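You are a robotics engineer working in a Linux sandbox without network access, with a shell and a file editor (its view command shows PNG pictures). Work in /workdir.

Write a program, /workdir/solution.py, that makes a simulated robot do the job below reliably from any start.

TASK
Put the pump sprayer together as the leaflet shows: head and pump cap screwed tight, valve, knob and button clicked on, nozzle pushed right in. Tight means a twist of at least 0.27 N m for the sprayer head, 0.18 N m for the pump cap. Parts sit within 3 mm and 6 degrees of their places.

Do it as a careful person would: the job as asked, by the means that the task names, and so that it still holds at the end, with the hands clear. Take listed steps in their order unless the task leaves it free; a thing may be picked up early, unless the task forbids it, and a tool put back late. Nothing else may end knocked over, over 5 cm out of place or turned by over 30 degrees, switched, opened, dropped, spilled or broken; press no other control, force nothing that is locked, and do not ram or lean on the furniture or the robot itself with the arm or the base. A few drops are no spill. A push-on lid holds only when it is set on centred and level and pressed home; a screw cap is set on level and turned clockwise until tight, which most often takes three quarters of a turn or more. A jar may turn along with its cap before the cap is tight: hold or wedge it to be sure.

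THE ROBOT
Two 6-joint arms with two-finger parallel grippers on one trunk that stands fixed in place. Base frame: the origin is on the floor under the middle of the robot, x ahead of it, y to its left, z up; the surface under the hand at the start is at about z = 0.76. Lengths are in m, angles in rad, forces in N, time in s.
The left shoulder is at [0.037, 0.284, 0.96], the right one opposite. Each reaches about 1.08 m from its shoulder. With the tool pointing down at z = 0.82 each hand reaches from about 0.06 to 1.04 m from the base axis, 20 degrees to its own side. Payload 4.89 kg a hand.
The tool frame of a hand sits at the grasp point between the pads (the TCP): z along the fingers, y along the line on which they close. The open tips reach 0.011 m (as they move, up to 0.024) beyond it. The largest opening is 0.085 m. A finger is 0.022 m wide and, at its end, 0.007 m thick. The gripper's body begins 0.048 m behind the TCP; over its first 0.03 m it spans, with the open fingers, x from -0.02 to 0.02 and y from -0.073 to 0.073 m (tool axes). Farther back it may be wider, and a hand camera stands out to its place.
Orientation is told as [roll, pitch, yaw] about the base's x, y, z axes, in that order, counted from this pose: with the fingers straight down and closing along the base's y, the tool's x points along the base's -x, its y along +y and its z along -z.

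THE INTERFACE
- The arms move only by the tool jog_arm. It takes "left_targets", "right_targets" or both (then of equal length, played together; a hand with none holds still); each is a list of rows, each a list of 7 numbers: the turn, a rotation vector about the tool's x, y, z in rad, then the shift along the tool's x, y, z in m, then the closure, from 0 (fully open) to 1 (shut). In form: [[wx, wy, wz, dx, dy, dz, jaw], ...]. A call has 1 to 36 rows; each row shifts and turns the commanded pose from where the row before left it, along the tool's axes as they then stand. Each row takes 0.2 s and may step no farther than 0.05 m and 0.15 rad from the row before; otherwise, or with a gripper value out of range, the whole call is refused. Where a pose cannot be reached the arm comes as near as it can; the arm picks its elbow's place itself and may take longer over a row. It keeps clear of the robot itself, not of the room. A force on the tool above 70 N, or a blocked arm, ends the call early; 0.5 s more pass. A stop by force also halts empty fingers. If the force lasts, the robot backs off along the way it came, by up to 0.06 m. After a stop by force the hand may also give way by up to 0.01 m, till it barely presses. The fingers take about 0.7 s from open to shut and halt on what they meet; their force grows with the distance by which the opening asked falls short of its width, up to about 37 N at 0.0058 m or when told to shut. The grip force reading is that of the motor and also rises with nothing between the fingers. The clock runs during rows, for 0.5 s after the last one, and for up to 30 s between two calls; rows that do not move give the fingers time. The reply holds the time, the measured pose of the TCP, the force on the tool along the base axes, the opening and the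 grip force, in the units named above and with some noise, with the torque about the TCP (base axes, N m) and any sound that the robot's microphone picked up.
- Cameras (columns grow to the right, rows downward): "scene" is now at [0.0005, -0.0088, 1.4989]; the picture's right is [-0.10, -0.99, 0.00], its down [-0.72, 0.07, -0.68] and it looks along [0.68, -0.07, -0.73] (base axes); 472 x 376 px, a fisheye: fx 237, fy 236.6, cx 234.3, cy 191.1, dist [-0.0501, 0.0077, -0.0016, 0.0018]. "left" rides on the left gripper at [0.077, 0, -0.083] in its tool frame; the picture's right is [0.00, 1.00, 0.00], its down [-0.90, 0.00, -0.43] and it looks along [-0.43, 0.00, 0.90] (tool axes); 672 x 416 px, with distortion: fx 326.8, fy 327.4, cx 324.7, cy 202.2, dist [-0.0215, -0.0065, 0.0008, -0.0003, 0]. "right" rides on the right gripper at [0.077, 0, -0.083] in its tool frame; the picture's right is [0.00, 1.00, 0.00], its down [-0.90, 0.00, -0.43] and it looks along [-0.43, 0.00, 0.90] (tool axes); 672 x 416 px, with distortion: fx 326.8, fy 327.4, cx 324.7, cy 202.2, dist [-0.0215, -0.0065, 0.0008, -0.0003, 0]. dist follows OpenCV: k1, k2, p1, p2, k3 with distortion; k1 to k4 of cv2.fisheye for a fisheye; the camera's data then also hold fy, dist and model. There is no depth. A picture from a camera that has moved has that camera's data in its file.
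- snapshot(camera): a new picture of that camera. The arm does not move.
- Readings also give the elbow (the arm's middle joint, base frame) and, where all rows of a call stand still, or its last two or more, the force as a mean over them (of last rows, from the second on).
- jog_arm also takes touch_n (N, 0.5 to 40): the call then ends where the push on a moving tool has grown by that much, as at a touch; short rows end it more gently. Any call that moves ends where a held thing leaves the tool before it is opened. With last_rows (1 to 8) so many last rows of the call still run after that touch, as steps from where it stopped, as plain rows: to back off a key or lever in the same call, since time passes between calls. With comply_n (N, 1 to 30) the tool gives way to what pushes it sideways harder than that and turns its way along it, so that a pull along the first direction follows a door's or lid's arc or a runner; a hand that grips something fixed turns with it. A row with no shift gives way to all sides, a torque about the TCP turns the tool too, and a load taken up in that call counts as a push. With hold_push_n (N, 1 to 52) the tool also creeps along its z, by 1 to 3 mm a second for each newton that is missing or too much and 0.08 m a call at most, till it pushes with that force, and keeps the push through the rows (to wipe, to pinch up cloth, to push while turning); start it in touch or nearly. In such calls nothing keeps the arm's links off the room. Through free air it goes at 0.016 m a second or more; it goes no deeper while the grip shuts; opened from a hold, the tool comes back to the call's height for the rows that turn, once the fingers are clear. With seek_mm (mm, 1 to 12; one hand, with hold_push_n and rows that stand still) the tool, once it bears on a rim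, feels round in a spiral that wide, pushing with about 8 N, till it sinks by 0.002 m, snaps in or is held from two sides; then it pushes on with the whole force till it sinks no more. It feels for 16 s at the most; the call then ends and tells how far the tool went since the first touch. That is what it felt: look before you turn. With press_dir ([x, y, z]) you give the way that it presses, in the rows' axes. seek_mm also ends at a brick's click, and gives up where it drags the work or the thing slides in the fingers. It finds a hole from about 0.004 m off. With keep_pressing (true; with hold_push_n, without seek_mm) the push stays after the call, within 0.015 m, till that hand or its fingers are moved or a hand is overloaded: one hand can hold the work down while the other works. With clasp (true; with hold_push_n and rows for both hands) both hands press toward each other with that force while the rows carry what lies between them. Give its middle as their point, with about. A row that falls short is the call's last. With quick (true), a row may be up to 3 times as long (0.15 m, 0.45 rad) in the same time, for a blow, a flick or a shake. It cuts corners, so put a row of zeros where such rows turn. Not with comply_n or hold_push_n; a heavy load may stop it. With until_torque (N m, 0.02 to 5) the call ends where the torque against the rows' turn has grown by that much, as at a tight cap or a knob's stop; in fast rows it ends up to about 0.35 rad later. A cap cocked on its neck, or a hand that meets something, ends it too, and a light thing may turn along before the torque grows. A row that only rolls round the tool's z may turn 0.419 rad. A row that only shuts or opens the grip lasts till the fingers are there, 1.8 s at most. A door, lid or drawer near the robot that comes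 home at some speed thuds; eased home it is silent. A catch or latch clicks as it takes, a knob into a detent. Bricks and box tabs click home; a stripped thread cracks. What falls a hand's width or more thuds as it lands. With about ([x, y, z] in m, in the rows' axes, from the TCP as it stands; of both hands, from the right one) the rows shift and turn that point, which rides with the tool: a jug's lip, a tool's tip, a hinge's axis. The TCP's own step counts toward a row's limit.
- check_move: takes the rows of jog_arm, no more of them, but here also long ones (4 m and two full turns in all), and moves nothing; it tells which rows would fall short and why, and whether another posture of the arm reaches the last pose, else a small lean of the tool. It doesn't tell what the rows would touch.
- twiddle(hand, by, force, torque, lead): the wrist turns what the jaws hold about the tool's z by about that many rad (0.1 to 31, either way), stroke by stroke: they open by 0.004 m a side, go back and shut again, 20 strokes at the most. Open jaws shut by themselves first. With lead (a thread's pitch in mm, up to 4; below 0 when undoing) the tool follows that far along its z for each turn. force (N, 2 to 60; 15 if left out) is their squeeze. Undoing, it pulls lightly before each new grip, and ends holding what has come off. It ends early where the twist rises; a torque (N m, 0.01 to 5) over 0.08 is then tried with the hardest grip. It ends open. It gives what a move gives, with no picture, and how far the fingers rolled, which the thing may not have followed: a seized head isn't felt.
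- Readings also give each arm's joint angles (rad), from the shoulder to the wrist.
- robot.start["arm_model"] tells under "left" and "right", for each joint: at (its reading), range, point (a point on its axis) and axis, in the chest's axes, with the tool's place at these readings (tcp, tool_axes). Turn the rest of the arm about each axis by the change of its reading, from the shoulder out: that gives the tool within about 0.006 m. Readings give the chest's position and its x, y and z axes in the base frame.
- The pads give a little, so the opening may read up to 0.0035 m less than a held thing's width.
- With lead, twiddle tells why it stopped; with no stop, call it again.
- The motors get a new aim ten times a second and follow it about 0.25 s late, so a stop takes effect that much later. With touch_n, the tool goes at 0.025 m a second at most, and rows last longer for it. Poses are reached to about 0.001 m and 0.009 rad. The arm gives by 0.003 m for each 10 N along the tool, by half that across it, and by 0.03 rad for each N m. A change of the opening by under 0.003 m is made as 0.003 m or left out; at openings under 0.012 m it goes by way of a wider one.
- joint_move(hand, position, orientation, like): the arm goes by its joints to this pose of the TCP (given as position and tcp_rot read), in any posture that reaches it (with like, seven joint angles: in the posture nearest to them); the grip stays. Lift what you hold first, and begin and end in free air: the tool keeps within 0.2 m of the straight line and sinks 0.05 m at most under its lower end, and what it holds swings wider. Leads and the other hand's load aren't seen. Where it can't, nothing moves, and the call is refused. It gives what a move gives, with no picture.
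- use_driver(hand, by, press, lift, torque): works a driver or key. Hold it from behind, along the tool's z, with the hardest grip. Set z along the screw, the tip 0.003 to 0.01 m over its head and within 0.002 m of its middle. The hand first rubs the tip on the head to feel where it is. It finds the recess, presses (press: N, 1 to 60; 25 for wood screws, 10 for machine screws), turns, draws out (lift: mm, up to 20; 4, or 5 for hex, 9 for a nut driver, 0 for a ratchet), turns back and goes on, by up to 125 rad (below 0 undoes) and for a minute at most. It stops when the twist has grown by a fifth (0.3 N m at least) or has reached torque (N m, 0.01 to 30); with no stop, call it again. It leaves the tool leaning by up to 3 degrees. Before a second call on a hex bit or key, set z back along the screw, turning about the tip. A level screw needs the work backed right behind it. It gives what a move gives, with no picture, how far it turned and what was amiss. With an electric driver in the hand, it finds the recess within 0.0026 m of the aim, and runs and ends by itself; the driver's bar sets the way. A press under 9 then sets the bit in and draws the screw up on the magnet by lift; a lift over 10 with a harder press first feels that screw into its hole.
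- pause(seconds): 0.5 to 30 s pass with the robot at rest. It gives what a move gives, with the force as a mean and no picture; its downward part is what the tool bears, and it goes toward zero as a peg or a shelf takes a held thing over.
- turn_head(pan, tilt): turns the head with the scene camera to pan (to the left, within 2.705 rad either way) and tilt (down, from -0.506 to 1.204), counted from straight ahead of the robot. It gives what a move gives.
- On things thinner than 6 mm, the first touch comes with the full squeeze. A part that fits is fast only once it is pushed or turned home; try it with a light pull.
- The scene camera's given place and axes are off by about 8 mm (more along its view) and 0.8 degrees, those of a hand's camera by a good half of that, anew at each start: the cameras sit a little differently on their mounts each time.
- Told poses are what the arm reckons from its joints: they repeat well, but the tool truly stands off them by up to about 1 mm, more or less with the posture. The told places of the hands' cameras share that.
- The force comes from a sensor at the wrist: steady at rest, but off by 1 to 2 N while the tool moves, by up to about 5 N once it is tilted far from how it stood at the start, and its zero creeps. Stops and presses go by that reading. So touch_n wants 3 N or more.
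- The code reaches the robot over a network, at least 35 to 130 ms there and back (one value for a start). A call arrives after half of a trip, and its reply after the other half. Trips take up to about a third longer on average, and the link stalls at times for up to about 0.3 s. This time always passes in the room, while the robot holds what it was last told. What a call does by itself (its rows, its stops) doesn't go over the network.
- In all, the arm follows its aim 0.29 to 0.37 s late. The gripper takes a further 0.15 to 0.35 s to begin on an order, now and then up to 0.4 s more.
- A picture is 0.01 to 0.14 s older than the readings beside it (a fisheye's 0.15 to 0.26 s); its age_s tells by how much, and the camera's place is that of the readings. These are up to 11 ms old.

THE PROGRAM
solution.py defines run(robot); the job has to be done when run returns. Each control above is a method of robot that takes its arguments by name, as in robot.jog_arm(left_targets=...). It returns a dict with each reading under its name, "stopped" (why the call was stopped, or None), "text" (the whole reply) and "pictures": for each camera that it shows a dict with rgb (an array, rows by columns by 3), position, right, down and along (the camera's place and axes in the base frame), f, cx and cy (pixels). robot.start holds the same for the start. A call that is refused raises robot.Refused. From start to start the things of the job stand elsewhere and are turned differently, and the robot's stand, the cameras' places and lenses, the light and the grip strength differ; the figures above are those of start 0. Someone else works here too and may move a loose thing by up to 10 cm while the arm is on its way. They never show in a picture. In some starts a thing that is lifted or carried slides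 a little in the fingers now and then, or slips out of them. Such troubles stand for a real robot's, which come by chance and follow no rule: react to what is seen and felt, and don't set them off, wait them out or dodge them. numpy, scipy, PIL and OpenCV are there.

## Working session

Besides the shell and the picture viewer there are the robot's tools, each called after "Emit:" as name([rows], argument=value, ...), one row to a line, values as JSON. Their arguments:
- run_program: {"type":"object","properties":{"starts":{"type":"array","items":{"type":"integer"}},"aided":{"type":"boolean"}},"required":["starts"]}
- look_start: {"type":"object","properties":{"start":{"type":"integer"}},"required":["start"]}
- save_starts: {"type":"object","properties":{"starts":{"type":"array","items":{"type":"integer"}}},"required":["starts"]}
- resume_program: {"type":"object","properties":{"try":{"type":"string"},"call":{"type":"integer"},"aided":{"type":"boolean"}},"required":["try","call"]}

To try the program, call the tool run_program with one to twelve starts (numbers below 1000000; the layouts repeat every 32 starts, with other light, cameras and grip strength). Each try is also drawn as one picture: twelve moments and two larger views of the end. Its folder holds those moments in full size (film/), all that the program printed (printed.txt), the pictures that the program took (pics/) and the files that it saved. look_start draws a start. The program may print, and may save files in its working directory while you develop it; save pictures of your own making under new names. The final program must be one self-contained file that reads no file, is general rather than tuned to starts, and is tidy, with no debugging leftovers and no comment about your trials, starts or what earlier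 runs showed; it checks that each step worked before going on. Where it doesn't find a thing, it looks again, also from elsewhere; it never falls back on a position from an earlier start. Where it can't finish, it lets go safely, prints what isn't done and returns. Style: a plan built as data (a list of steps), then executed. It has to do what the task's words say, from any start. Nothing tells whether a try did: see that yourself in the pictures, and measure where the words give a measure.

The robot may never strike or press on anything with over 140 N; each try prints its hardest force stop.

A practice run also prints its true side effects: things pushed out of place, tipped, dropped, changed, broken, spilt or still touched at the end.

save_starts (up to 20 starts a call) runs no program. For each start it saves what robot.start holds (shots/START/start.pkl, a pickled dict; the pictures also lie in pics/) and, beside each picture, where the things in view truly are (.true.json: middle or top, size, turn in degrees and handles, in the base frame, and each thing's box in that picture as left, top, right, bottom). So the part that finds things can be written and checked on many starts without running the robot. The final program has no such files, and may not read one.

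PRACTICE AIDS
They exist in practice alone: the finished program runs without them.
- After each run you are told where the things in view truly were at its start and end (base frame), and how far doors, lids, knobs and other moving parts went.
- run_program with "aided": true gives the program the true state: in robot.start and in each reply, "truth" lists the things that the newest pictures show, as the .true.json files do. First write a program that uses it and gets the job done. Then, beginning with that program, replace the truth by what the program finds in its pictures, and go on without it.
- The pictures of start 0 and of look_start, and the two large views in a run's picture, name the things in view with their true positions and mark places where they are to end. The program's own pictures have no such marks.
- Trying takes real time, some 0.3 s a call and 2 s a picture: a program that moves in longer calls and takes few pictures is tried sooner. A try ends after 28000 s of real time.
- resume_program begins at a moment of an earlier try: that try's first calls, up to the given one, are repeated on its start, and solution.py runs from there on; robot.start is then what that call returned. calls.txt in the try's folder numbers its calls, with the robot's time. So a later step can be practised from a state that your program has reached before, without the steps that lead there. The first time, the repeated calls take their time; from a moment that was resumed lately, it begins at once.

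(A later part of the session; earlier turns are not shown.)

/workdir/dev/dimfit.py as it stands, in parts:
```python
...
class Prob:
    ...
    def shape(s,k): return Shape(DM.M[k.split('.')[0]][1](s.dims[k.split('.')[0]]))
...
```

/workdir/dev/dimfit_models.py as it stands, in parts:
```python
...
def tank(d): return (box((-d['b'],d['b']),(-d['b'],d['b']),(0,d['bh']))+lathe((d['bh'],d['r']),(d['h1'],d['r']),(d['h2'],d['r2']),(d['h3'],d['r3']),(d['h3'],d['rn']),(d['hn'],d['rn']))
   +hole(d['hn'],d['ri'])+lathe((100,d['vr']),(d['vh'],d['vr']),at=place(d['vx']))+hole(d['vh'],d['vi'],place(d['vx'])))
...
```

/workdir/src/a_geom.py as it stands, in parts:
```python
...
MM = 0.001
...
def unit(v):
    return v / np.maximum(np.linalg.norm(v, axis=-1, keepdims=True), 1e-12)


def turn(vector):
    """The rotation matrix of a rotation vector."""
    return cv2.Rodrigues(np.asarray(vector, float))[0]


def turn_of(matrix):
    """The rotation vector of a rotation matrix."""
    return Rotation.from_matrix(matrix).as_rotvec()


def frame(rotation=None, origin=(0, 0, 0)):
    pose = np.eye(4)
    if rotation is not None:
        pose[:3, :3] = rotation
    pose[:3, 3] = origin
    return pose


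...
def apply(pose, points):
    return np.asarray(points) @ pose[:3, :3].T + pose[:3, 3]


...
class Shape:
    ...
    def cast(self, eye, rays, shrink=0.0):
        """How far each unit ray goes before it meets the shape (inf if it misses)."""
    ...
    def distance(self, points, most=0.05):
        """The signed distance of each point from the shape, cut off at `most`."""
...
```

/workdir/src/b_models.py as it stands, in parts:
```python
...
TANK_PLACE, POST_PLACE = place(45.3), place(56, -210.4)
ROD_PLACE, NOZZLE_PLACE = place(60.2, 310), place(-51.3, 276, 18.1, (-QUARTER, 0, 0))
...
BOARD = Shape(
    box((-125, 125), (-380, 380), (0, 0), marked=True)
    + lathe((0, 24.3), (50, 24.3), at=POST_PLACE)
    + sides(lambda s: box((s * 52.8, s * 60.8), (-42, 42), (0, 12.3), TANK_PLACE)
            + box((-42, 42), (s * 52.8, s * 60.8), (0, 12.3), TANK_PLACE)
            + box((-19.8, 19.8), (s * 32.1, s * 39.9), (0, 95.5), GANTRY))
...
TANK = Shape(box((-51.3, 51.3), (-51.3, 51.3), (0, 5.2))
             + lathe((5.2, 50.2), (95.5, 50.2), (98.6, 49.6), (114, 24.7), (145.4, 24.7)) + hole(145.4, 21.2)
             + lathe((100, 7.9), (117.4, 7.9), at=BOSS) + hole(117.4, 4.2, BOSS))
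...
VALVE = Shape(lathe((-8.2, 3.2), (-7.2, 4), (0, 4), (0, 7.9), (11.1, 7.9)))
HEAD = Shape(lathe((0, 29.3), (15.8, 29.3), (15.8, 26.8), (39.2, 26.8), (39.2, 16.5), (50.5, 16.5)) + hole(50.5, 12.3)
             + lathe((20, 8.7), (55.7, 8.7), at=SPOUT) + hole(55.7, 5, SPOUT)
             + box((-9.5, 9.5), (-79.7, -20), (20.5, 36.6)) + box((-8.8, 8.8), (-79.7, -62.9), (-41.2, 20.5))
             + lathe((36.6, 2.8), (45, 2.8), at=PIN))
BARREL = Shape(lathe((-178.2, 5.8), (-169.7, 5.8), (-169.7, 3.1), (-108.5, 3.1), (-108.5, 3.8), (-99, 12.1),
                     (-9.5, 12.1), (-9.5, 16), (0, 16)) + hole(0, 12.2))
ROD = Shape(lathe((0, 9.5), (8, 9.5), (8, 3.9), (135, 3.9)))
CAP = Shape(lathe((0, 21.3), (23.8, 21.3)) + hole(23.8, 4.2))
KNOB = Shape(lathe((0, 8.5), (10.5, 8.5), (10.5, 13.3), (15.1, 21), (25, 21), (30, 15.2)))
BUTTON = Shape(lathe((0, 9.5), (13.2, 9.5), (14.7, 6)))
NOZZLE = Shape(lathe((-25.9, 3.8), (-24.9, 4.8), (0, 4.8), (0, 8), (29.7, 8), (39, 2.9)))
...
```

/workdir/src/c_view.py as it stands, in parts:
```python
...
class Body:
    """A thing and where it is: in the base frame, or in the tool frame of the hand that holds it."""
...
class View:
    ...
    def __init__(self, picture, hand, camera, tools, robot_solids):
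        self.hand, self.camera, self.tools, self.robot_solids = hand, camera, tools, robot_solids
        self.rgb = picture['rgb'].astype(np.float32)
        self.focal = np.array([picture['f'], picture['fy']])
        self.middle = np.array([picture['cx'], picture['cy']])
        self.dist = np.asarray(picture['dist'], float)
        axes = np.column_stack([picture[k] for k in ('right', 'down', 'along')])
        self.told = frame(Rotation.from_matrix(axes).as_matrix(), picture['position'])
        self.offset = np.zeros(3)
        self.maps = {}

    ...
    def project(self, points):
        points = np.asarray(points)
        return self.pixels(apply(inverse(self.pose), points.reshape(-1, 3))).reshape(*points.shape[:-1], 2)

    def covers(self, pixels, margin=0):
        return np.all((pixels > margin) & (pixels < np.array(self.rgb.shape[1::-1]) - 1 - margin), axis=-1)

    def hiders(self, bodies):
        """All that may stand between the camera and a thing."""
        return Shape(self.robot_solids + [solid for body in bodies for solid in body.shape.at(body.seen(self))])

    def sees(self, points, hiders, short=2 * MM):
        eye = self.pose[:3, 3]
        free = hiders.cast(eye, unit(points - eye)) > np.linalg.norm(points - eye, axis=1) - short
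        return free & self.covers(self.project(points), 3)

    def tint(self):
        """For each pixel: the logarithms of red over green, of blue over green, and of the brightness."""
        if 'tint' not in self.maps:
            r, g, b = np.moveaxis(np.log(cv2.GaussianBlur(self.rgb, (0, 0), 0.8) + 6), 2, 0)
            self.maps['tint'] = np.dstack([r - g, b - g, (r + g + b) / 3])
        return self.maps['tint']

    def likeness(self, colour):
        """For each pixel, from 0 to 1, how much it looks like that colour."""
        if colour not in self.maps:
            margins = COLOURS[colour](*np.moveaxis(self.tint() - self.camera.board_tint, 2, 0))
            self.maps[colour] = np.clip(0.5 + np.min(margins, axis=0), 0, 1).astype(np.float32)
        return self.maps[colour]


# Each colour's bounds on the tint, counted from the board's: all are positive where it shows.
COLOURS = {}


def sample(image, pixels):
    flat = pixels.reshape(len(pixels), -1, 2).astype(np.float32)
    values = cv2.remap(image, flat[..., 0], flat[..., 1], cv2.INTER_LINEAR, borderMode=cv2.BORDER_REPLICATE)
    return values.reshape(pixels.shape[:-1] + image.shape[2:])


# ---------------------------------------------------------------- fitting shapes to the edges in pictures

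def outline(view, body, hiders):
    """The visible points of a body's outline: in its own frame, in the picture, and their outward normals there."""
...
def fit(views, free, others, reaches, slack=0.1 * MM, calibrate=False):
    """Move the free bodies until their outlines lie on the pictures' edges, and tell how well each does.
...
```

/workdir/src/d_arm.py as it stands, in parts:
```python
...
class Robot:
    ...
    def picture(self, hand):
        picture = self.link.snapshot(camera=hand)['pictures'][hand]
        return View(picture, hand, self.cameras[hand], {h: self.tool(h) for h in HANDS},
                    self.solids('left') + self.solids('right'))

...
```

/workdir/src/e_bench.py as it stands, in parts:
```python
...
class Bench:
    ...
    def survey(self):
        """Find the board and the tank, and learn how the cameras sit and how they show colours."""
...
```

```bash
cd /workdir; rm -f src/b_view.py
cat > dev/data.py <<'E'
import sys,glob,pickle,re,time
sys.path[:0]=['/workdir/src','/workdir/dev']
from c_view import *
np.set_printoptions(precision=2,suppress=True,linewidth=200)
FILES={int(re.search(r'start(\d+)',f).group(1)):f for f in sorted(glob.glob('/workdir/runs/*/survey.pkl'))}
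def load(s):
    views,board,T,start=pickle.load(open(FILES[s],'rb'))
    for v in views: v.rgb=v.rgb.astype(np.float32); v.maps={}
    return views,board,T,start
def draw(view,bodies,others=(),scale=1):
    im=cv2.resize(view.rgb[...,::-1].astype(np.uint8),None,fx=scale,fy=scale,interpolation=cv2.INTER_CUBIC)
    for b in bodies:
        _,px,_,_=outline(view,b,view.hiders([o for o in (*bodies,*others) if o is not b]))
        for p in px:
            q=np.round((p+.5)*scale-.5).astype(int)
            im[q[1],q[0]]=(255,0,255) if b.colour in('blue','black',None,'grey') else (255,255,0)
    return im
def sheet(ims,cols,out):
    h=max(i.shape[0] for i in ims);w=max(i.shape[1] for i in ims)
    M=np.zeros(((len(ims)+cols-1)//cols*h,cols*w,3),np.uint8)
    for k,i in enumerate(ims): M[k//cols*h:k//cols*h+i.shape[0],k%cols*w:k%cols*w+i.shape[1]]=i
    cv2.imwrite(out,M)
E
cat > dev/t_cal.py <<'E'
from data import *
for s in ([int(a) for a in sys.argv[1:]] or sorted(FILES)):
    views,pose,T,start=load(s); t=time.time()
    board=Body(BOARD,pose); tank=Body(TANK,pose@TANK_PLACE)
    flat=[.002,.002,.03,.01,.01,.0005]
    fit(views,[(board,flat)],[tank],(20,14,10),slack=3*MM)
    tank.pose=board.pose@TANK_PLACE
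    for v in views: v.offset*=0
    m=fit(views,[(board,flat),(tank,[.001,.001,.02,.003,.003,.0005])],[],(12,8,5,3,2,2),calibrate=True,slack=.3*MM)
    tb=np.array(T['sprayer board']['centre']); tt=np.array(T['sprayer tank']['centre'])
    cams={v.hand:v.camera for v in views}
    print(s,'%.1fs'%(time.time()-t),[round(x.share,2) for x in m],'b',(board.pose[:3,3]-[*tb[:2],.768])*1e3,turn_of(board.pose[:3,:3])*1e3,'t',(tank.pose[:3,3]-[*tt[:2],.768])*1e3,(turn_of(tank.pose[:3,:3])[2]*1e3).round(1),'L',np.round(cams['left'].mount*1e3).astype(int),'R',np.round(cams['right'].mount*1e3).astype(int),'off %.2f'%(np.abs([v.offset for v in views]).max()*1e3))
    if len(sys.argv)==2: sheet([draw(v,[board,tank])[::-1,::-1] for v in views],3,'/tmp/m.png')
E
cd dev; python t_cal.py 32 33 34 35 36 37 38 39
```

```text
32 1.3s [0.78, 0.87] b [-0.14  0.74 -0.28] [ 2.28 -0.78  1.07] t [-0.01  0.45 -0.13] 3.2 L [-10  13   6   5  -1  -1] R [1 2 5 3 0 4] off 0.51
33 1.2s [0.84, 0.89] b [ 0.3  -0.37 -0.18] [ 0.06 -1.73 -0.91] t [ 0.66 -0.42  0.03] 2.8 L [ 0  2  6 -2 -1  1] R [ 2 -4  0  4 -2  0] off 0.56
34 1.2s [0.84, 0.89] b [-0.54 -0.58  0.41] [-0.49 -0.89 -2.56] t [-0.2  -0.68  0.65] 2.8 L [ 4  5  0  5  3 12] R [-7  2 -5  4  3  3] off 0.71
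35 1.1s [0.83, 0.89] b [-1.34 -1.25  0.21] [-1.61 -1.27 -0.56] t [-0.89 -0.97  0.44] -0.9 L [0 0 0 0 0 0] R [11 -6 -6  2  2  4] off 0.55
36 1.1s [0.76, 0.81] b [-0.32 -0.29  0.27] [-0.81 -1.56 -2.29] t [-0.03 -0.54  0.39] 3.0 L [ 1  5  0 -3 -1  3] R [-7  0 -1 -2 -4 -5] off 0.28
37 1.0s [0.77, 0.83] b [-0.17  0.43  0.15] [ 1.09 -1.9  -2.08] t [0.2  0.34 0.34] 1.4 L [11 -6 -1 -4  0 -1] R [-1  5  0  0  1 -3] off 0.61
38 1.0s [0.79, 0.88] b [-0.2  -0.61 -0.58] [-0.36 -0.83  0.61] t [ 0.03 -0.72 -0.47] 1.4 L [0 0 0 0 0 0] R [ 5 -1  2 -2 -2 -2] off 0.30
39 1.3s [0.8, 0.87] b [-0.88 -0.56 -0.16] [ 0.22 -0.08 -2.09] t [-0.61 -0.67 -0.01] 0.1 L [ 4 -6 -1  4  0 -1] R [-5  3 -2  3  0  5] off 0.57
```

```bash
cd /workdir/dev; python t_cal.py 35; python - <<'E'
from data import *
views,pose,T,start=load(35)
for v in views: print(v.hand,v.rgb.shape,v.rgb.mean((0,1)),v.rgb.std())
E
python t_cal.py 40 41 42 43 44 45 46 47 48 49 50 52 53 56 58 59 62 63
```

```text
35 1.1s [0.83, 0.89] b [-1.34 -1.25  0.21] [-1.61 -1.27 -0.56] t [-0.89 -0.97  0.44] -0.9 L [0 0 0 0 0 0] R [11 -6 -6  2  2  4] off 0.55
left (416, 672, 3) [110.28 108.09  92.5 ] 54.650566
right (416, 672, 3) [120.04 136.67 135.47] 62.48194
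left (416, 672, 3) [112.12 117.98 105.79] 47.985516
left (416, 672, 3) [105.53 113.06 102.38] 53.508125
left (416, 672, 3) [85.3  92.45 84.5 ] 50.521046
left (416, 672, 3) [92.29 97.25 86.96] 46.288548
left (416, 672, 3) [ 92.72 101.14  92.06] 48.53198
right (416, 672, 3) [126.91 148.94 151.82] 62.570534
right (416, 672, 3) [118.21 137.92 138.85] 64.644356
right (416, 672, 3) [ 96.24 113.95 116.63] 63.668137
right (416, 672, 3) [106.82 124.79 126.18] 70.95469
right (416, 672, 3) [108.05 127.92 130.21] 67.354935
40 1.3s [0.84, 0.9] b [ 0.17 -0.1   0.01] [ 0.6  -0.67  0.49] t [ 0.42 -0.15  0.15] 2.2 L [-2  6  3 -3  0 -2] R [-5 -3 -4 -1  0  2] off 0.47
41 1.1s [0.84, 0.87] b [-0.46  0.05 -0.42] [ 2.09 -0.42 -1.58] t [-0.31  0.17 -0.12] 3.6 L [-6  2 -3  0 -1 -1] R [0 0 0 0 0 0] off 0.51
42 0.9s [0.77, 0.64] b [-0.49  0.01 -0.05] [-0.34  0.07 -0.17] t [-0.31 -0.38  0.53] 1.4 L [ 1 -3  3 -1  2 -3] R [ 0  4 -5  4 -2  7] off 0.64
43 1.2s [0.85, 0.9] b [-0.91  1.14 -0.83] [3.09 3.7  2.81] t [-0.58  1.3  -0.94] 7.1 L [-9  1  5 -1  4  1] R [ 6  3 -1  3  1  0] off 0.88
44 1.2s [0.82, 0.87] b [ 0.43 -0.47 -0.21] [-0.62 -1.84  1.14] t [ 0.68 -0.58  0.02] 3.2 L [ 1  2  6 -3 -2  0] R [-5  4 -2 -1  1 -2] off 0.39
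45 1.2s [0.82, 0.89] b [-0.34 -0.41  0.89] [-0.91  0.02  0.92] t [-0.13 -0.43  1.09] 3.6 L [ 4  4 -6 -2  1 14] R [-6  6  2  0 -2  2] off 0.69
46 1.2s [0.84, 0.89] b [-0.05 -0.35  0.07] [0.54 0.39 0.75] t [ 0.19 -0.45  0.26] 1.9 L [-4 -2  4  2 -1  9] R [-5  9 -1 -2  0  0] off 0.52
47 1.2s [0.84, 0.91] b [0.01 0.88 0.36] [ 1.07 -1.21 -0.38] t [0.28 0.88 0.56] 3.0 L [ 4  0  0  0 -3  0] R [-4 -2 -1 -2 -1  2] off 1.03
48 1.1s [0.85, 0.91] b [0.35 1.   0.31] [ 2.02 -1.8   0.13] t [0.75 0.84 0.53] 1.2 L [12  2  8 -6  0  5] R [3 4 2 2 4 0] off 0.67
49 0.4s [0.0, 0.0] b [-1.47  0.26  0.13] [ 0.46  2.63 -1.47] t [-0.94  0.34 -0.31] 1.0 L [-3 -4  0  1  2 -7] R [ 7  0 -1  3  1 -3] off 1.06
50 1.1s [0.75, 0.74] b [ 0.19 -1.12 -0.32] [-1.05 -0.33  0.21] t [ 0.32 -0.83  0.21] 3.5 L [ 7  1 -2  2 -2  1] R [-10   2   1  -2  -3  -7] off 0.55
52 1.1s [0.61, 0.64] b [-0.1   1.7  -0.23] [ 0.71  0.95 -2.43] t [0.08 1.18 0.3 ] 2.1 L [-2 -1 -3  2  3 -2] R [-1  0  5  4  5  3] off 1.87
53 0.5s [0.0, 0.0] b [-0.44 -0.91  0.66] [-0.43 -2.38 -1.06] t [-0.1  -1.22  0.69] 3.9 L [ 2  7 -2 -1  0 -2] R [ 3  2 -2 -2  2 -6] off 1.39
56 1.1s [0.85, 0.89] b [-0.42 -0.03 -0.  ] [ 0.86 -0.62 -0.55] t [-0.16 -0.02  0.3 ] 2.1 L [-2 -5  1  1  3  3] R [-2  3 -6  4  3 -1] off 0.74
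58 1.0s [0.61, 0.76] b [-0.36 -1.71 -0.27] [ 2.16 -0.61 -0.98] t [ 0.05 -1.73 -0.67] -1.1 L [ 1  3 -1  0 -1 -2] R [-11   1   1   0   1   2] off 1.20
59 1.1s [0.83, 0.89] b [ 0.09  0.11 -0.19] [ 0.07 -1.69 -0.92] t [ 0.38 -0.03  0.06] 0.8 L [-1  2  3 -1  4 -1] R [ 1  7  1  0 -1 -2] off 0.97
62 1.1s [0.83, 0.88] b [ 0.43 -1.31  0.25] [ 0.97 -3.1   1.07] t [ 0.99 -0.95  0.35] 0.2 L [0 0 0 0 0 0] R [-3 -8 -4 -1 -4  2] off 0.52
63 1.2s [0.79, 0.86] b [-1.02 -0.28  0.14] [ 0.43  0.58 -1.94] t [-0.74 -0.4   0.36] 3.1 L [ 6 -1  1  2  1  0] R [-2 -3  5  2  5  8] off 0.91
```

View /tmp/m.png

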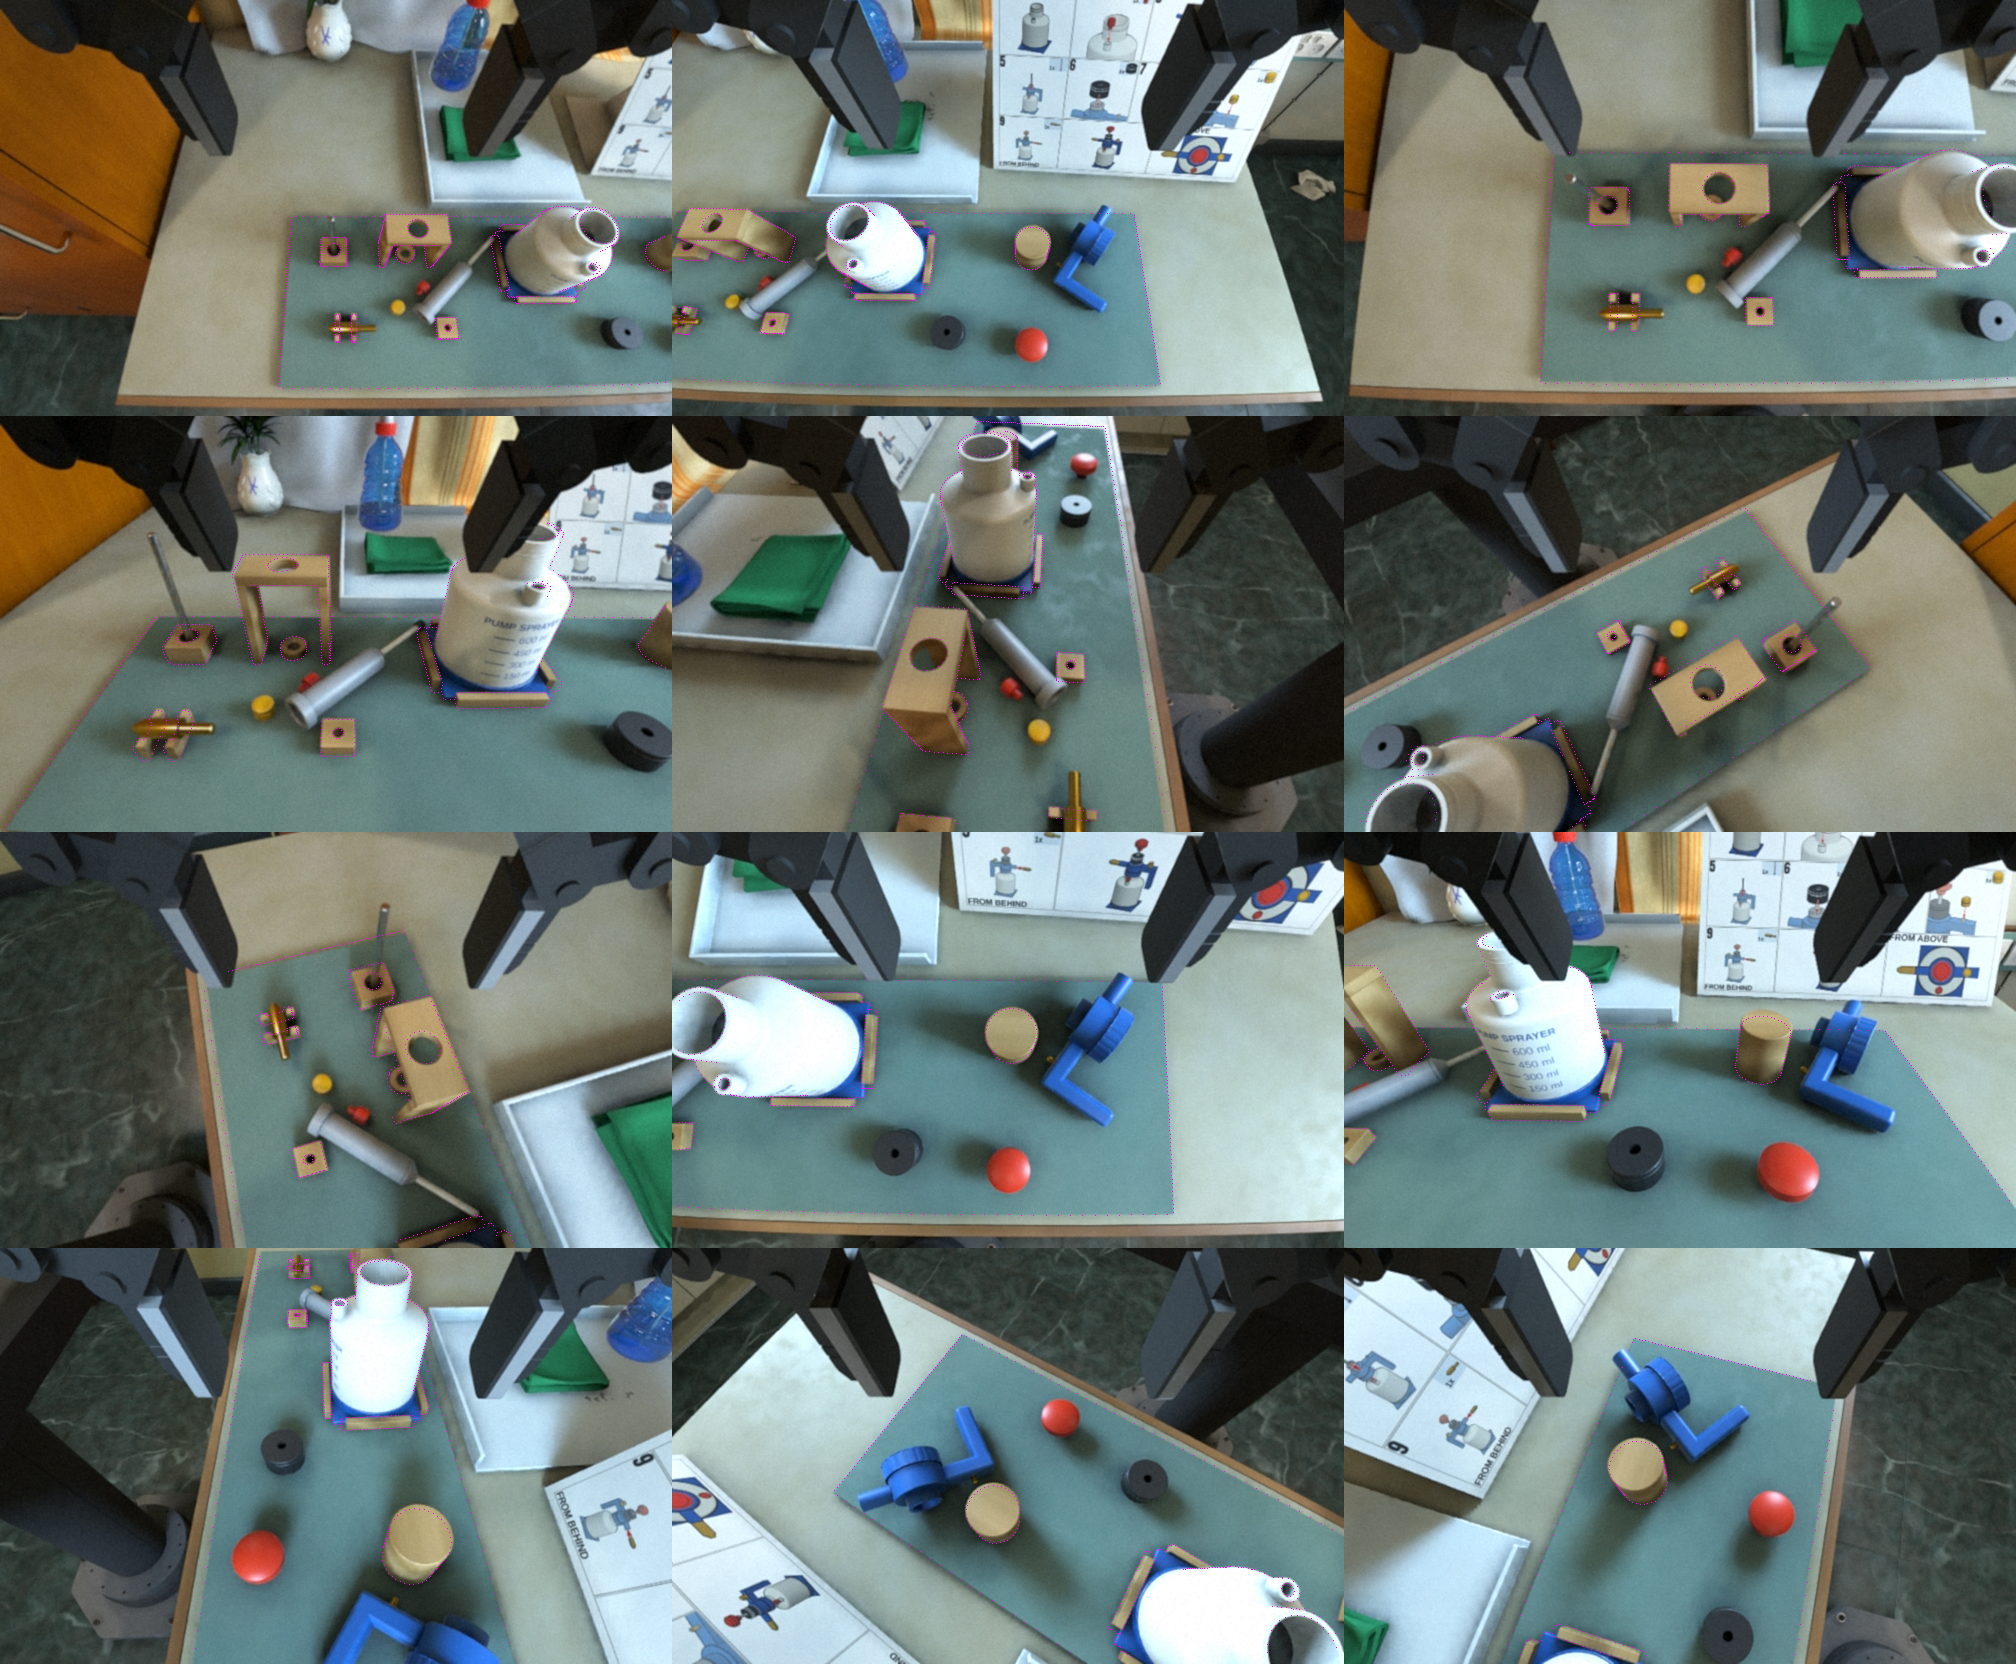

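```bash
cd /workdir; python - <<'E'
import re
s=open('src/c_view.py').read()
s=s.replace("""        self.hand, self.camera, self.tools, self.robot_solids = hand, camera, tools, robot_solids
""","""        self.hand, self.camera, self.tools = hand, camera, tools
        self.robot_solids = [s for s in robot_solids if np.linalg.norm(s.pose[:3, 3] - picture['position']) > 0.02]
""")
open('src/c_view.py','w').write(s)
s=open('dev/data.py').read()
s=s.replace("v.maps={}\n","v.maps={}; v.robot_solids=[q for q in v.robot_solids if np.linalg.norm(q.pose[:3,3]-v.told[:3,3])>.02]\n")
s+='''
def calibrated(s):
    import os
    f=f'/tmp/cal{s}.pkl'
    views,pose,T,start=load(s)
    board=Body(BOARD,pose); tank=Body(TANK,pose@TANK_PLACE)
    if os.path.exists(f):
        board.pose,tank.pose,offs,mounts=pickle.load(open(f,'rb'))
        for v,o,m in zip(views,offs,mounts): v.offset=o; v.camera.mount=m
    else:
        flat=[.002,.002,.03,.01,.01,.0005]
        fit(views,[(board,flat)],[tank],(20,14,10),slack=3*MM)
        tank.pose=board.pose@TANK_PLACE
        for v in views: v.offset*=0
        fit(views,[(board,flat),(tank,[.001,.001,.02,.003,.003,.0005])],[],(12,8,5,3,2,2),calibrate=True,slack=.3*MM)
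        pickle.dump((board.pose,tank.pose,[v.offset for v in views],[v.camera.mount for v in views]),open(f,'wb'))
    return views,board,tank,T
'''
open('dev/data.py','w').write(s)
E
cd dev; python t_cal.py 42 49 50 52 53 58 | cut -c1-150
cat > t_col.py <<'E'
from data import *
rng=np.random.default_rng(0)
S={}
for s in sorted(FILES):
    views,board,tank,T=calibrated(s)
    for v in views:
        hid=v.hiders([board,tank])
        g=apply(board.pose,np.c_[rng.uniform(-.12,.12,600),rng.uniform(-.37,.37,600),np.full(600,1e-3)])
        g=g[v.sees(g,hid)]
        tb=sample(v.tint(),v.project(g)); ref=np.median(tb,0)
        S.setdefault('REF',[]).append(ref[None]); S.setdefault('board',[]).append(tb-ref)
        g=apply(board.pose,np.c_[rng.uniform(-.145,.14,600),rng.choice([-1,1],600)*rng.uniform(.42,.55,600),np.full(600,-7e-3)]); g=g[v.sees(g,hid)]
        if len(g): S.setdefault('table',[]).append(sample(v.tint(),v.project(g))-ref)
        g=apply(board.pose,np.c_[56+rng.uniform(-15,15,30),-210+rng.uniform(-15,15,30),np.full(30,30)]*MM); g=g[v.sees(g,v.hiders([tank]))]
        if len(g) and T['sprayer head']['centre'][2]<.8: S.setdefault('wood',[]).append(sample(v.tint(),v.project(g))-ref)
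        for n,r in (('pump cap',.011),('pump knob',.012),('thumb button',.005),('relief valve',.003),('spray nozzle',.003),('pump barrel',.008),('piston rod',.001),('sprayer head',0)):
            if n not in T: continue
            c=np.array(T[n]['centre'])
            if n=='sprayer head':
                px=v.project(c+rng.uniform(-.04,.04,(400,3))); px=px[v.covers(px)]
                if len(px):
                    t=sample(v.tint(),px)-ref; S.setdefault(n,[]).append(t[t[:,1]>.3])
                continue
            g=c+unit(rng.normal(size=(40,3)))*r*rng.uniform(0,1,(40,1))
            g=g[v.sees(g,hid)]
            if len(g): S.setdefault(n,[]).append(sample(v.tint(),v.project(g))-ref)
pickle.dump(S,open('/tmp/col.pkl','wb'))
for n,a in S.items():
    a=np.vstack(a); print(n.ljust(13),len(a),*[np.percentile(a[:,k],[2,10,50,90,98]) for k in range(3)])
E
python t_col.py
```

```text
42 0.9s [0.82, 0.84] b [-0.43  0.05  0.  ] [-0.11  0.17  0.25] t [-0.2   0.02  0.28] 5.5 L [ 3 -4  3 -1  3 -3] R [ 0  4 -5  4 -2  7] off 0.91
49 0.9s [0.83, 0.86] b [-1.03  0.22 -0.56] [ 1.24  0.69 -0.42] t [-0.83  0.31 -0.26] 3.9 L [-3 -4  0  1  1 -7] R [ 9 -2  0  4  2 -4] off 0.91
50 1.1s [0.8, 0.85] b [ 0.06 -0.48 -0.31] [-0.72 -0.43 -0.23] t [ 0.24 -0.55  0.01] 3.4 L [ 7  1 -1  2 -2  0] R [-11   0  -1  -1  -3  -7] off 1.14
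52 1.2s [0.84, 0.89] b [-0.53  0.69 -0.25] [ 1.18  0.16 -0.9 ] t [-0.22  0.61 -0.03] 1.9 L [ 2  5 -4  6  3 -5] R [-2  1  3  4  5  3] off 1.06
53 1.0s [0.84, 0.85] b [-0.34 -1.13 -0.29] [-0.01 -0.78 -0.31] t [ 0.03 -1.25  0.04] 3.8 L [ 2  8 -2 -1  0 -2] R [ 4  1 -2 -2  1 -6] off 0.59
58 1.1s [0.83, 0.86] b [-0.39 -0.8  -0.69] [ 0.4   0.7  -0.85] t [-0.11 -0.99 -0.51] 3.0 L [ 2  5 -4  2 -2 -5] R [-10   1   1   0   2   2] off 0.61
REF           305 [-0.34 -0.3  -0.24 -0.17 -0.13] [-0.1  -0.06 -0.01  0.05  0.07] [4.4  4.52 4.68 4.87 4.93]
board         99435 [-0.31 -0.04  0.    0.1   0.37] [-0.21 -0.09  0.    0.05  0.52] [-0.94 -0.48  0.    0.14  0.26]
table         59026 [0.18 0.21 0.23 0.27 0.33] [-0.18 -0.14 -0.09 -0.04 -0.02] [0.07 0.21 0.38 0.55 0.64]
wood          4471 [0.33 0.38 0.42 0.47 0.5 ] [-0.53 -0.46 -0.34 -0.29 -0.07] [-0.75 -0.55  0.18  0.33  0.43]
thumb button  7966 [0.3  0.34 0.41 0.45 0.5 ] [-1.57 -1.43 -1.23 -0.93 -0.69] [-0.28 -0.05  0.17  0.34  0.42]
relief valve  9447 [0.88 1.05 1.31 1.47 1.55] [-0.42 -0.33 -0.2  -0.04  0.04] [-0.89 -0.65 -0.31  0.09  0.3 ]
spray nozzle  7589 [0.31 0.36 0.53 0.65 0.71] [-1.64 -1.44 -1.07 -0.47 -0.27] [-1.   -0.83 -0.47  0.36  0.58]
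pump barrel   7943 [0.1  0.13 0.17 0.23 0.27] [-0.09 -0.02  0.07  0.12  0.16] [-0.43 -0.15  0.27  0.51  0.61]
piston rod    5480 [0.05 0.08 0.17 0.25 0.31] [-0.19 -0.15 -0.09 -0.04 -0.02] [-0.54 -0.46 -0.32 -0.22 -0.17]
pump cap      8847 [0.06 0.1  0.18 0.24 0.28] [-0.03  0.01  0.06  0.15  0.19] [-2.68 -1.68 -0.68 -0.06  0.45]
pump knob     7002 [1.04 1.22 1.36 1.44 1.49] [-0.37 -0.32 -0.25 -0.13 -0.02] [-0.97 -0.67 -0.33 -0.14  0.04]
sprayer head  38197 [-0.76 -0.61 -0.38 -0.16 -0.03] [0.33 0.41 0.56 0.67 0.74] [-1.74 -1.15 -0.4   0.03  0.25]
```

```bash
cd /workdir; python - <<'E'
s=open('src/c_view.py').read()
s=s.replace("""COLOURS = {}
""","""COLOURS = {
    'red': lambda red, blue, light: [3 * (red - 0.75), 3 * (blue + 0.8)],
    'yellow': lambda red, blue, light: [3 * (-0.68 - blue), 4 * (0.85 - red)],
    'blue': lambda red, blue, light: [5 * (blue - 0.26), 5 * (0.08 - red)],
    'grey': lambda red, blue, light: [12 * (red - 0.07), 8 * (0.36 - red), 14 * (blue + 0.02), 8 * (0.27 - blue),
                                      3 * (light + 0.75)],
    'black': lambda red, blue, light: [np.maximum(np.minimum(12 * (red - 0.06), 14 * (blue + 0.02)), 3 * (-1.2 - light)),
                                       5 * (0.42 - red), 5 * (0.32 - blue), 1.5 * (0.15 - light)],
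}
""")
s=s.replace("""    def tint(self):
""","""    def depths(self, bodies, step):
        \"\"\"How far the known things are, at every step-th pixel.\"\"\"
        grid = np.stack(np.meshgrid(*(np.arange(0.0, n, step) for n in self.rgb.shape[1::-1])), -1)
        lens = np.c_[np.diag(self.focal), self.middle]
        flat = cv2.undistortPoints(grid.reshape(-1, 1, 2), np.vstack([lens, Z]), self.dist)[:, 0]
        rays = unit(np.c_[flat, np.ones(len(flat))]) @ self.pose[:3, :3].T
        reach = np.minimum(self.hiders(bodies).cast(self.pose[:3, 3], rays, -0.7 * MM), 9)
        return reach.reshape(grid.shape[:2]).astype(np.float32)

    def tint(self):
""")
s+='''

# ---------------------------------------------------------------- searching for a part

def colour_cloud(views, colour, others, low, high, cell):
    """For each cell of a box in space, how much the pictures that see it agree that it has the colour."""
    axes = [np.arange(a, b, cell) for a, b in zip(low, high)]
    grid = np.stack(np.meshgrid(*axes, indexing='ij'), -1).reshape(len(axes[0]), -1, 3)
    total, count = np.zeros((2, *grid.shape[:2]), np.float32)
    for view in views:
        pixels = view.project(grid)
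        free = sample(view.depths(others, 4), pixels / 4) > np.linalg.norm(grid - view.pose[:3, 3], axis=2)
        seen = free & view.covers(pixels)
        total += seen * sample(view.likeness(colour), pixels)
        count += seen
    agreed = total / np.maximum(count, 1)
    return (agreed ** 2 * count / (count + 0.15 * len(views))).reshape([len(axis) for axis in axes])


def guesses(cloud, low, cell, shape, rests, random):
    """Poses in which a shape fills the cloud and has none of it round it, the best first.

    `rests` are the heights on which its lowest point may lie.
    """
    skin = shape.skin(cell)
    skin = skin[random.permutation(len(skin))[:400]]
    near = (skin[:, None] + random.normal(0, 3 * cell, (len(skin), 20, 3))).reshape(-1, 3)
    gap = shape.distance(near)
    inside = random.permutation(near[gap < -0.3 * cell])[:90]
    probes = np.vstack([inside, random.permutation(near[(gap > cell) & (gap < 2.2 * cell)])[:90]])
    weights = np.where(np.arange(len(probes)) < len(inside), 1, -0.7) / len(inside)

    def worth(turns, origins):
        cells = np.round((probes @ turns.transpose(0, 2, 1) + origins[:, None] - low) / cell).astype(int)
        cells = np.clip(cells, 0, np.array(cloud.shape) - 1)
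        return cloud[cells[..., 0], cells[..., 1], cells[..., 2]] @ weights

    chance = np.maximum(cloud - cv2.blur(cloud, (11, 11)).reshape(cloud.shape), 1e-4).ravel() ** 3
    cells = np.column_stack(np.unravel_index(random.choice(len(chance), 40000, p=chance / chance.sum()), cloud.shape))
    turns = Rotation.random(len(cells), rng=random).as_matrix()
    lowest = (turns[:, 2] @ skin.T).min(1)
    origins = low + cells * cell - np.einsum('nij,nj->ni', turns, random.choice(inside, len(cells)))
    origins[:, 2] = random.choice(rests, len(cells)) - lowest
    scores, middle, size = worth(turns, origins), skin.mean(0), np.linalg.norm(skin - skin.mean(0), axis=1).max()
    keep = np.argsort(-scores)[:400]
    turns, origins, scores = turns[keep], origins[keep], scores[keep]
    for stride in np.geomspace(2.5 * cell, 0.3 * cell, 90):
        tried = Rotation.from_rotvec(random.normal(0, stride / size, (len(keep), 3))).as_matrix() @ turns
        moved = origins + (turns - tried) @ middle + random.normal(0, stride / 2, origins.shape)
        new = np.where((tried[:, 2] @ skin.T).min(1) + moved[:, 2] > min(rests) - cell, worth(tried, moved), -1)
        better = new > scores
        turns[better], origins[better], scores[better] = tried[better], moved[better], new[better]
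    best = np.argsort(-scores)
    return [frame(turns[i], origins[i]) for i in best if scores[i] > max(0.12, 0.6 * scores[best[0]])]


def apart(shape, a, b):
    """How far two poses of a shape are from each other: the most by which the ends of its solids differ."""
    ends = np.vstack([shape.centre + s * shape.axes[:, :, 2] * shape.size[:, 2:] for s in (-1, 1)])
    return np.linalg.norm(apply(a, ends) - apply(b, ends), axis=1).max()


def search(views, shape, colour, others, low, high, rests, random):
    """Look for a part anywhere in a box: the best fitting body and its match, or None."""
    extent = np.ptp(shape.skin(5 * MM), axis=0).max()
    cell, middle = np.clip(extent / 10, 2.5 * MM, 4 * MM), shape.skin(5 * MM).mean(0)
    low, high = np.r_[low, min(rests) - cell], np.r_[high, max(rests) + min(extent, 0.1) + 3 * cell]
    tried = []
    for pose in guesses(colour_cloud(views, colour, others, low, high, cell), low, cell, shape, rests, random):
        for flip in (0, math.pi):
            turned = pose @ frame(turn(Y * flip), middle - turn(Y * flip) @ middle)
            if len(tried) < 8 and all(apart(shape, turned, other) > 0.25 * extent for other in tried):
                tried.append(turned)
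    found = []
    for pose in tried:
        body = Body(shape, pose, colour)
        found.append((body, fit(views, [(body, [0.5] * 3 + [0.02] * 3)], others, (6, 4, 3, 2, 2), 0.01 * MM)[0]))
    return max(found, key=lambda pair: pair[1].share, default=None)
'''
open('src/c_view.py','w').write(s)
E
cd dev; cat > t_find.py <<'E'
from data import *
P={'sprayer head':(HEAD,'blue'),'pump knob':(KNOB,'red'),'thumb button':(BUTTON,'yellow'),'relief valve':(VALVE,'red'),'pump cap':(CAP,'black'),'pump barrel':(BARREL,'grey')}
def tints(views,board,tank):
    rng=np.random.default_rng(0)
    for h in HANDS:
        al=[]
        for v in views:
            if v.hand!=h: continue
            g=apply(board.pose,np.c_[rng.uniform(-.12,.12,600),rng.uniform(-.37,.37,600),np.full(600,1e-3)])
            al.append(sample(v.tint(),v.project(g[v.sees(g,v.hiders([board,tank]))]))); cam=v.camera
        cam.board_tint=np.median(np.vstack(al),0)
def centre(b):
    sk=b.shape.skin(3*MM); return apply(b.pose,(sk.min(0)+sk.max(0))/2)
if __name__=='__main__':
  for s in ([int(a) for a in sys.argv[1:]] or sorted(FILES)):
    views,board,tank,T=calibrated(s); tints(views,board,tank); rng=np.random.default_rng(1)
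    rod=Body(ROD,board.pose@ROD_PLACE); noz=Body(NOZZLE,board.pose@NOZZLE_PLACE,'yellow')
    others=[board,tank,rod,noz]; o=board.pose[:3,3]; line=f'{s} '; t=time.time(); out={}
    for n,(sh,c) in P.items():
        r=search(views,sh,c,others,o[:2]-(.2,.5),o[:2]+(.24,.5),(.760,.768),rng)
        if r is None: line+=f'| {n.split()[1][:3]} NONE '; continue
        b,m=r; others.append(b); out[n]=b.pose
        e=np.linalg.norm(centre(b)-T[n]['centre'])*1e3; tilt=np.degrees(np.arccos(b.pose[2,2]))
        line+=f"| {n.split()[1][:3]} {m.share:.2f} {e:.1f} {tilt:.0f}/{T[n]['tilt']}{' BAD' if e>3 or abs(tilt-T[n]['tilt'])>8 else ''} "
    print(line,'%.0fs'%(time.time()-t),flush=True)
    pickle.dump(out,open(f'/tmp/found{s}.pkl','wb'))
    if len(sys.argv)==2: sheet([draw(views[i],others[2:],others[:2])[::-1,::-1] for i in (2,3,7,8)],2,'/tmp/m.png')
E
python t_find.py 32 33 34 35
```

```text
32 | hea 0.69 1.4 93/93 | kno 0.87 0.8 2/0 | but 0.64 1.6 108/0 BAD | val 0.80 1.1 85/90 | cap 0.72 1.0 1/0 | bar 0.74 1.0 88/88  17s
33 | hea 0.71 1.5 90/90 | kno 0.89 1.7 2/0 | but 0.90 1.1 4/0 | val 0.83 0.6 88/90 | cap 0.79 1.0 1/0 | bar 0.85 1.4 88/88  19s
34 | hea 0.43 6.3 111/90 BAD | kno 0.88 2.3 1/0 | but 0.90 0.9 1/0 | val 0.83 0.4 91/90 | cap 0.72 1.3 1/0 | bar 0.76 1.6 88/88  19s
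35 | hea 0.66 2.3 90/90 | kno 0.87 1.9 1/0 | but 0.78 1.3 1/0 | val 0.66 0.9 97/90 | cap 0.79 1.4 1/0 | bar 0.64 1.1 91/91  19s
```

```bash
cd /workdir/dev; python -m cProfile -s tottime t_find.py 34 | head -30 | cut -c1-150
```

```text
34 | hea 0.43 6.3 111/90 BAD | kno 0.88 2.3 1/0 | but 0.90 0.9 1/0 | val 0.83 0.4 91/90 | cap 0.72 1.3 1/0 | bar 0.76 1.6 88/88  21s
         5277760 function calls (5262569 primitive calls) in 22.060 seconds

   Ordered by: internal time

   ncalls  tottime  percall  cumtime  percall filename:lineno(function)
      546    2.869    0.005    3.696    0.007 c_view.py:264(worth)
    17627    2.699    0.000    3.180    0.000 c_view.py:45(pixels)
   133977    2.646    0.000    2.646    0.000 {method 'reduce' of 'numpy.ufunc' objects}
    17556    2.152    0.000    4.353    0.000 a_geom.py:136(cast)
     8000    0.812    0.000    0.812    0.000 {remap}
    41523    0.791    0.000    0.832    0.000 _methods.py:98(_clip)
    48371    0.639    0.000    0.843    0.000 _index_tricks_impl.py:344(__getitem__)
       48    0.617    0.013    9.551    0.199 c_view.py:180(fit)
    19983    0.584    0.000    0.587    0.000 a_geom.py:45(apply)
        6    0.433    0.072    7.417    1.236 c_view.py:236(colour_cloud)
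     2912    0.411    0.000    6.493    0.002 c_view.py:115(outline)
    20504    0.410    0.000    0.410    0.000 {method 'nonzero' of 'numpy.ndarray' objects}
        6    0.385    0.064    4.316    0.719 c_view.py:251(guesses)
    35118    0.377    0.000    0.615    0.000 a_geom.py:130(local)
     2996    0.372    0.000    1.229    0.000 c_view.py:59(covers)
     1961    0.356    0.000    1.084    0.001 c_view.py:143(find_edges)
    37795    0.321    0.000    1.433    0.000 _linalg.py:2623(norm)
   240014    0.282    0.000    0.282    0.000 {built-in method numpy.array}
    43982    0.280    0.000    0.280    0.000 {built-in method numpy._core._multiarray_umath.c_einsum}
    19500    0.263    0.000    0.284    0.000 a_geom.py:127(at)
    34489    0.259    0.000    0.259    0.000 {method 'astype' of 'numpy.ndarray' objects}
     2912    0.185    0.000    0.678    0.000 a_geom.py:224(limbs)
     7844    0.145    0.000    0.400    0.000 c_view.py:148(<genexpr>)
     7785    0.125    0.000    0.396    0.000 numeric.py:1556(cross)
```

```bash
cd /workdir/dev; cat > t_g.py <<'E'
from t_find import *
import c_view
s=int(sys.argv[1]); n=sys.argv[2]; sh,c=P[n]
views,board,tank,T=calibrated(s); tints(views,board,tank); rng=np.random.default_rng(1)
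rod=Body(ROD,board.pose@ROD_PLACE); noz=Body(NOZZLE,board.pose@NOZZLE_PLACE,'yellow')
others=[board,tank,rod,noz]; o=board.pose[:3,3]
f0=c_view.fit
def f(views,free,*a,**k):
    b=free[0][0]; p0=np.linalg.norm(centre(b)-T[n]['centre'])*1e3,np.degrees(np.arccos(b.pose[2,2]))
    m=f0(views,free,*a,**k); print(np.round(p0),'->',np.round([np.linalg.norm(centre(b)-T[n]['centre'])*1e3,np.degrees(np.arccos(b.pose[2,2]))],1),m[0].count,round(m[0].share,2)); return m
c_view.fit=f
b,m=search(views,sh,c,others,o[:2]-(.2,.5),o[:2]+(.24,.5),(.760,.768),rng)
ims=[]
for v in views:
    p=v.project(np.array(T[n]['centre']))
    if not v.covers(p): continue
    im=draw(v,[b],others); L=cv2.cvtColor((v.likeness(c)*255).astype(np.uint8),cv2.COLOR_GRAY2BGR)
    ims.append(np.vstack([cv2.getRectSubPix(i,(170,170),tuple(map(float,p))) for i in (im,L)]))
sheet(ims,8,'/tmp/m.png')
E
python t_g.py 34 'sprayer head'
```

```text
[  8. 117.] -> [  6.3 111.3] 2511 0.43
[23. 63.] -> [27.3 61. ] 2715 0.19
[26. 87.] -> [28.5 90.2] 2503 0.22
[ 24. 119.] -> [  9.2 118.6] 2479 0.4
[29. 61.] -> [26.3 60.1] 2790 0.14
[ 9. 58.] -> [ 3.6 65.1] 2682 0.37
[ 26. 122.] -> [ 26.5 121.2] 2208 0.19
[ 37. 168.] -> [ 42.2 168.6] 1963 0.21
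```

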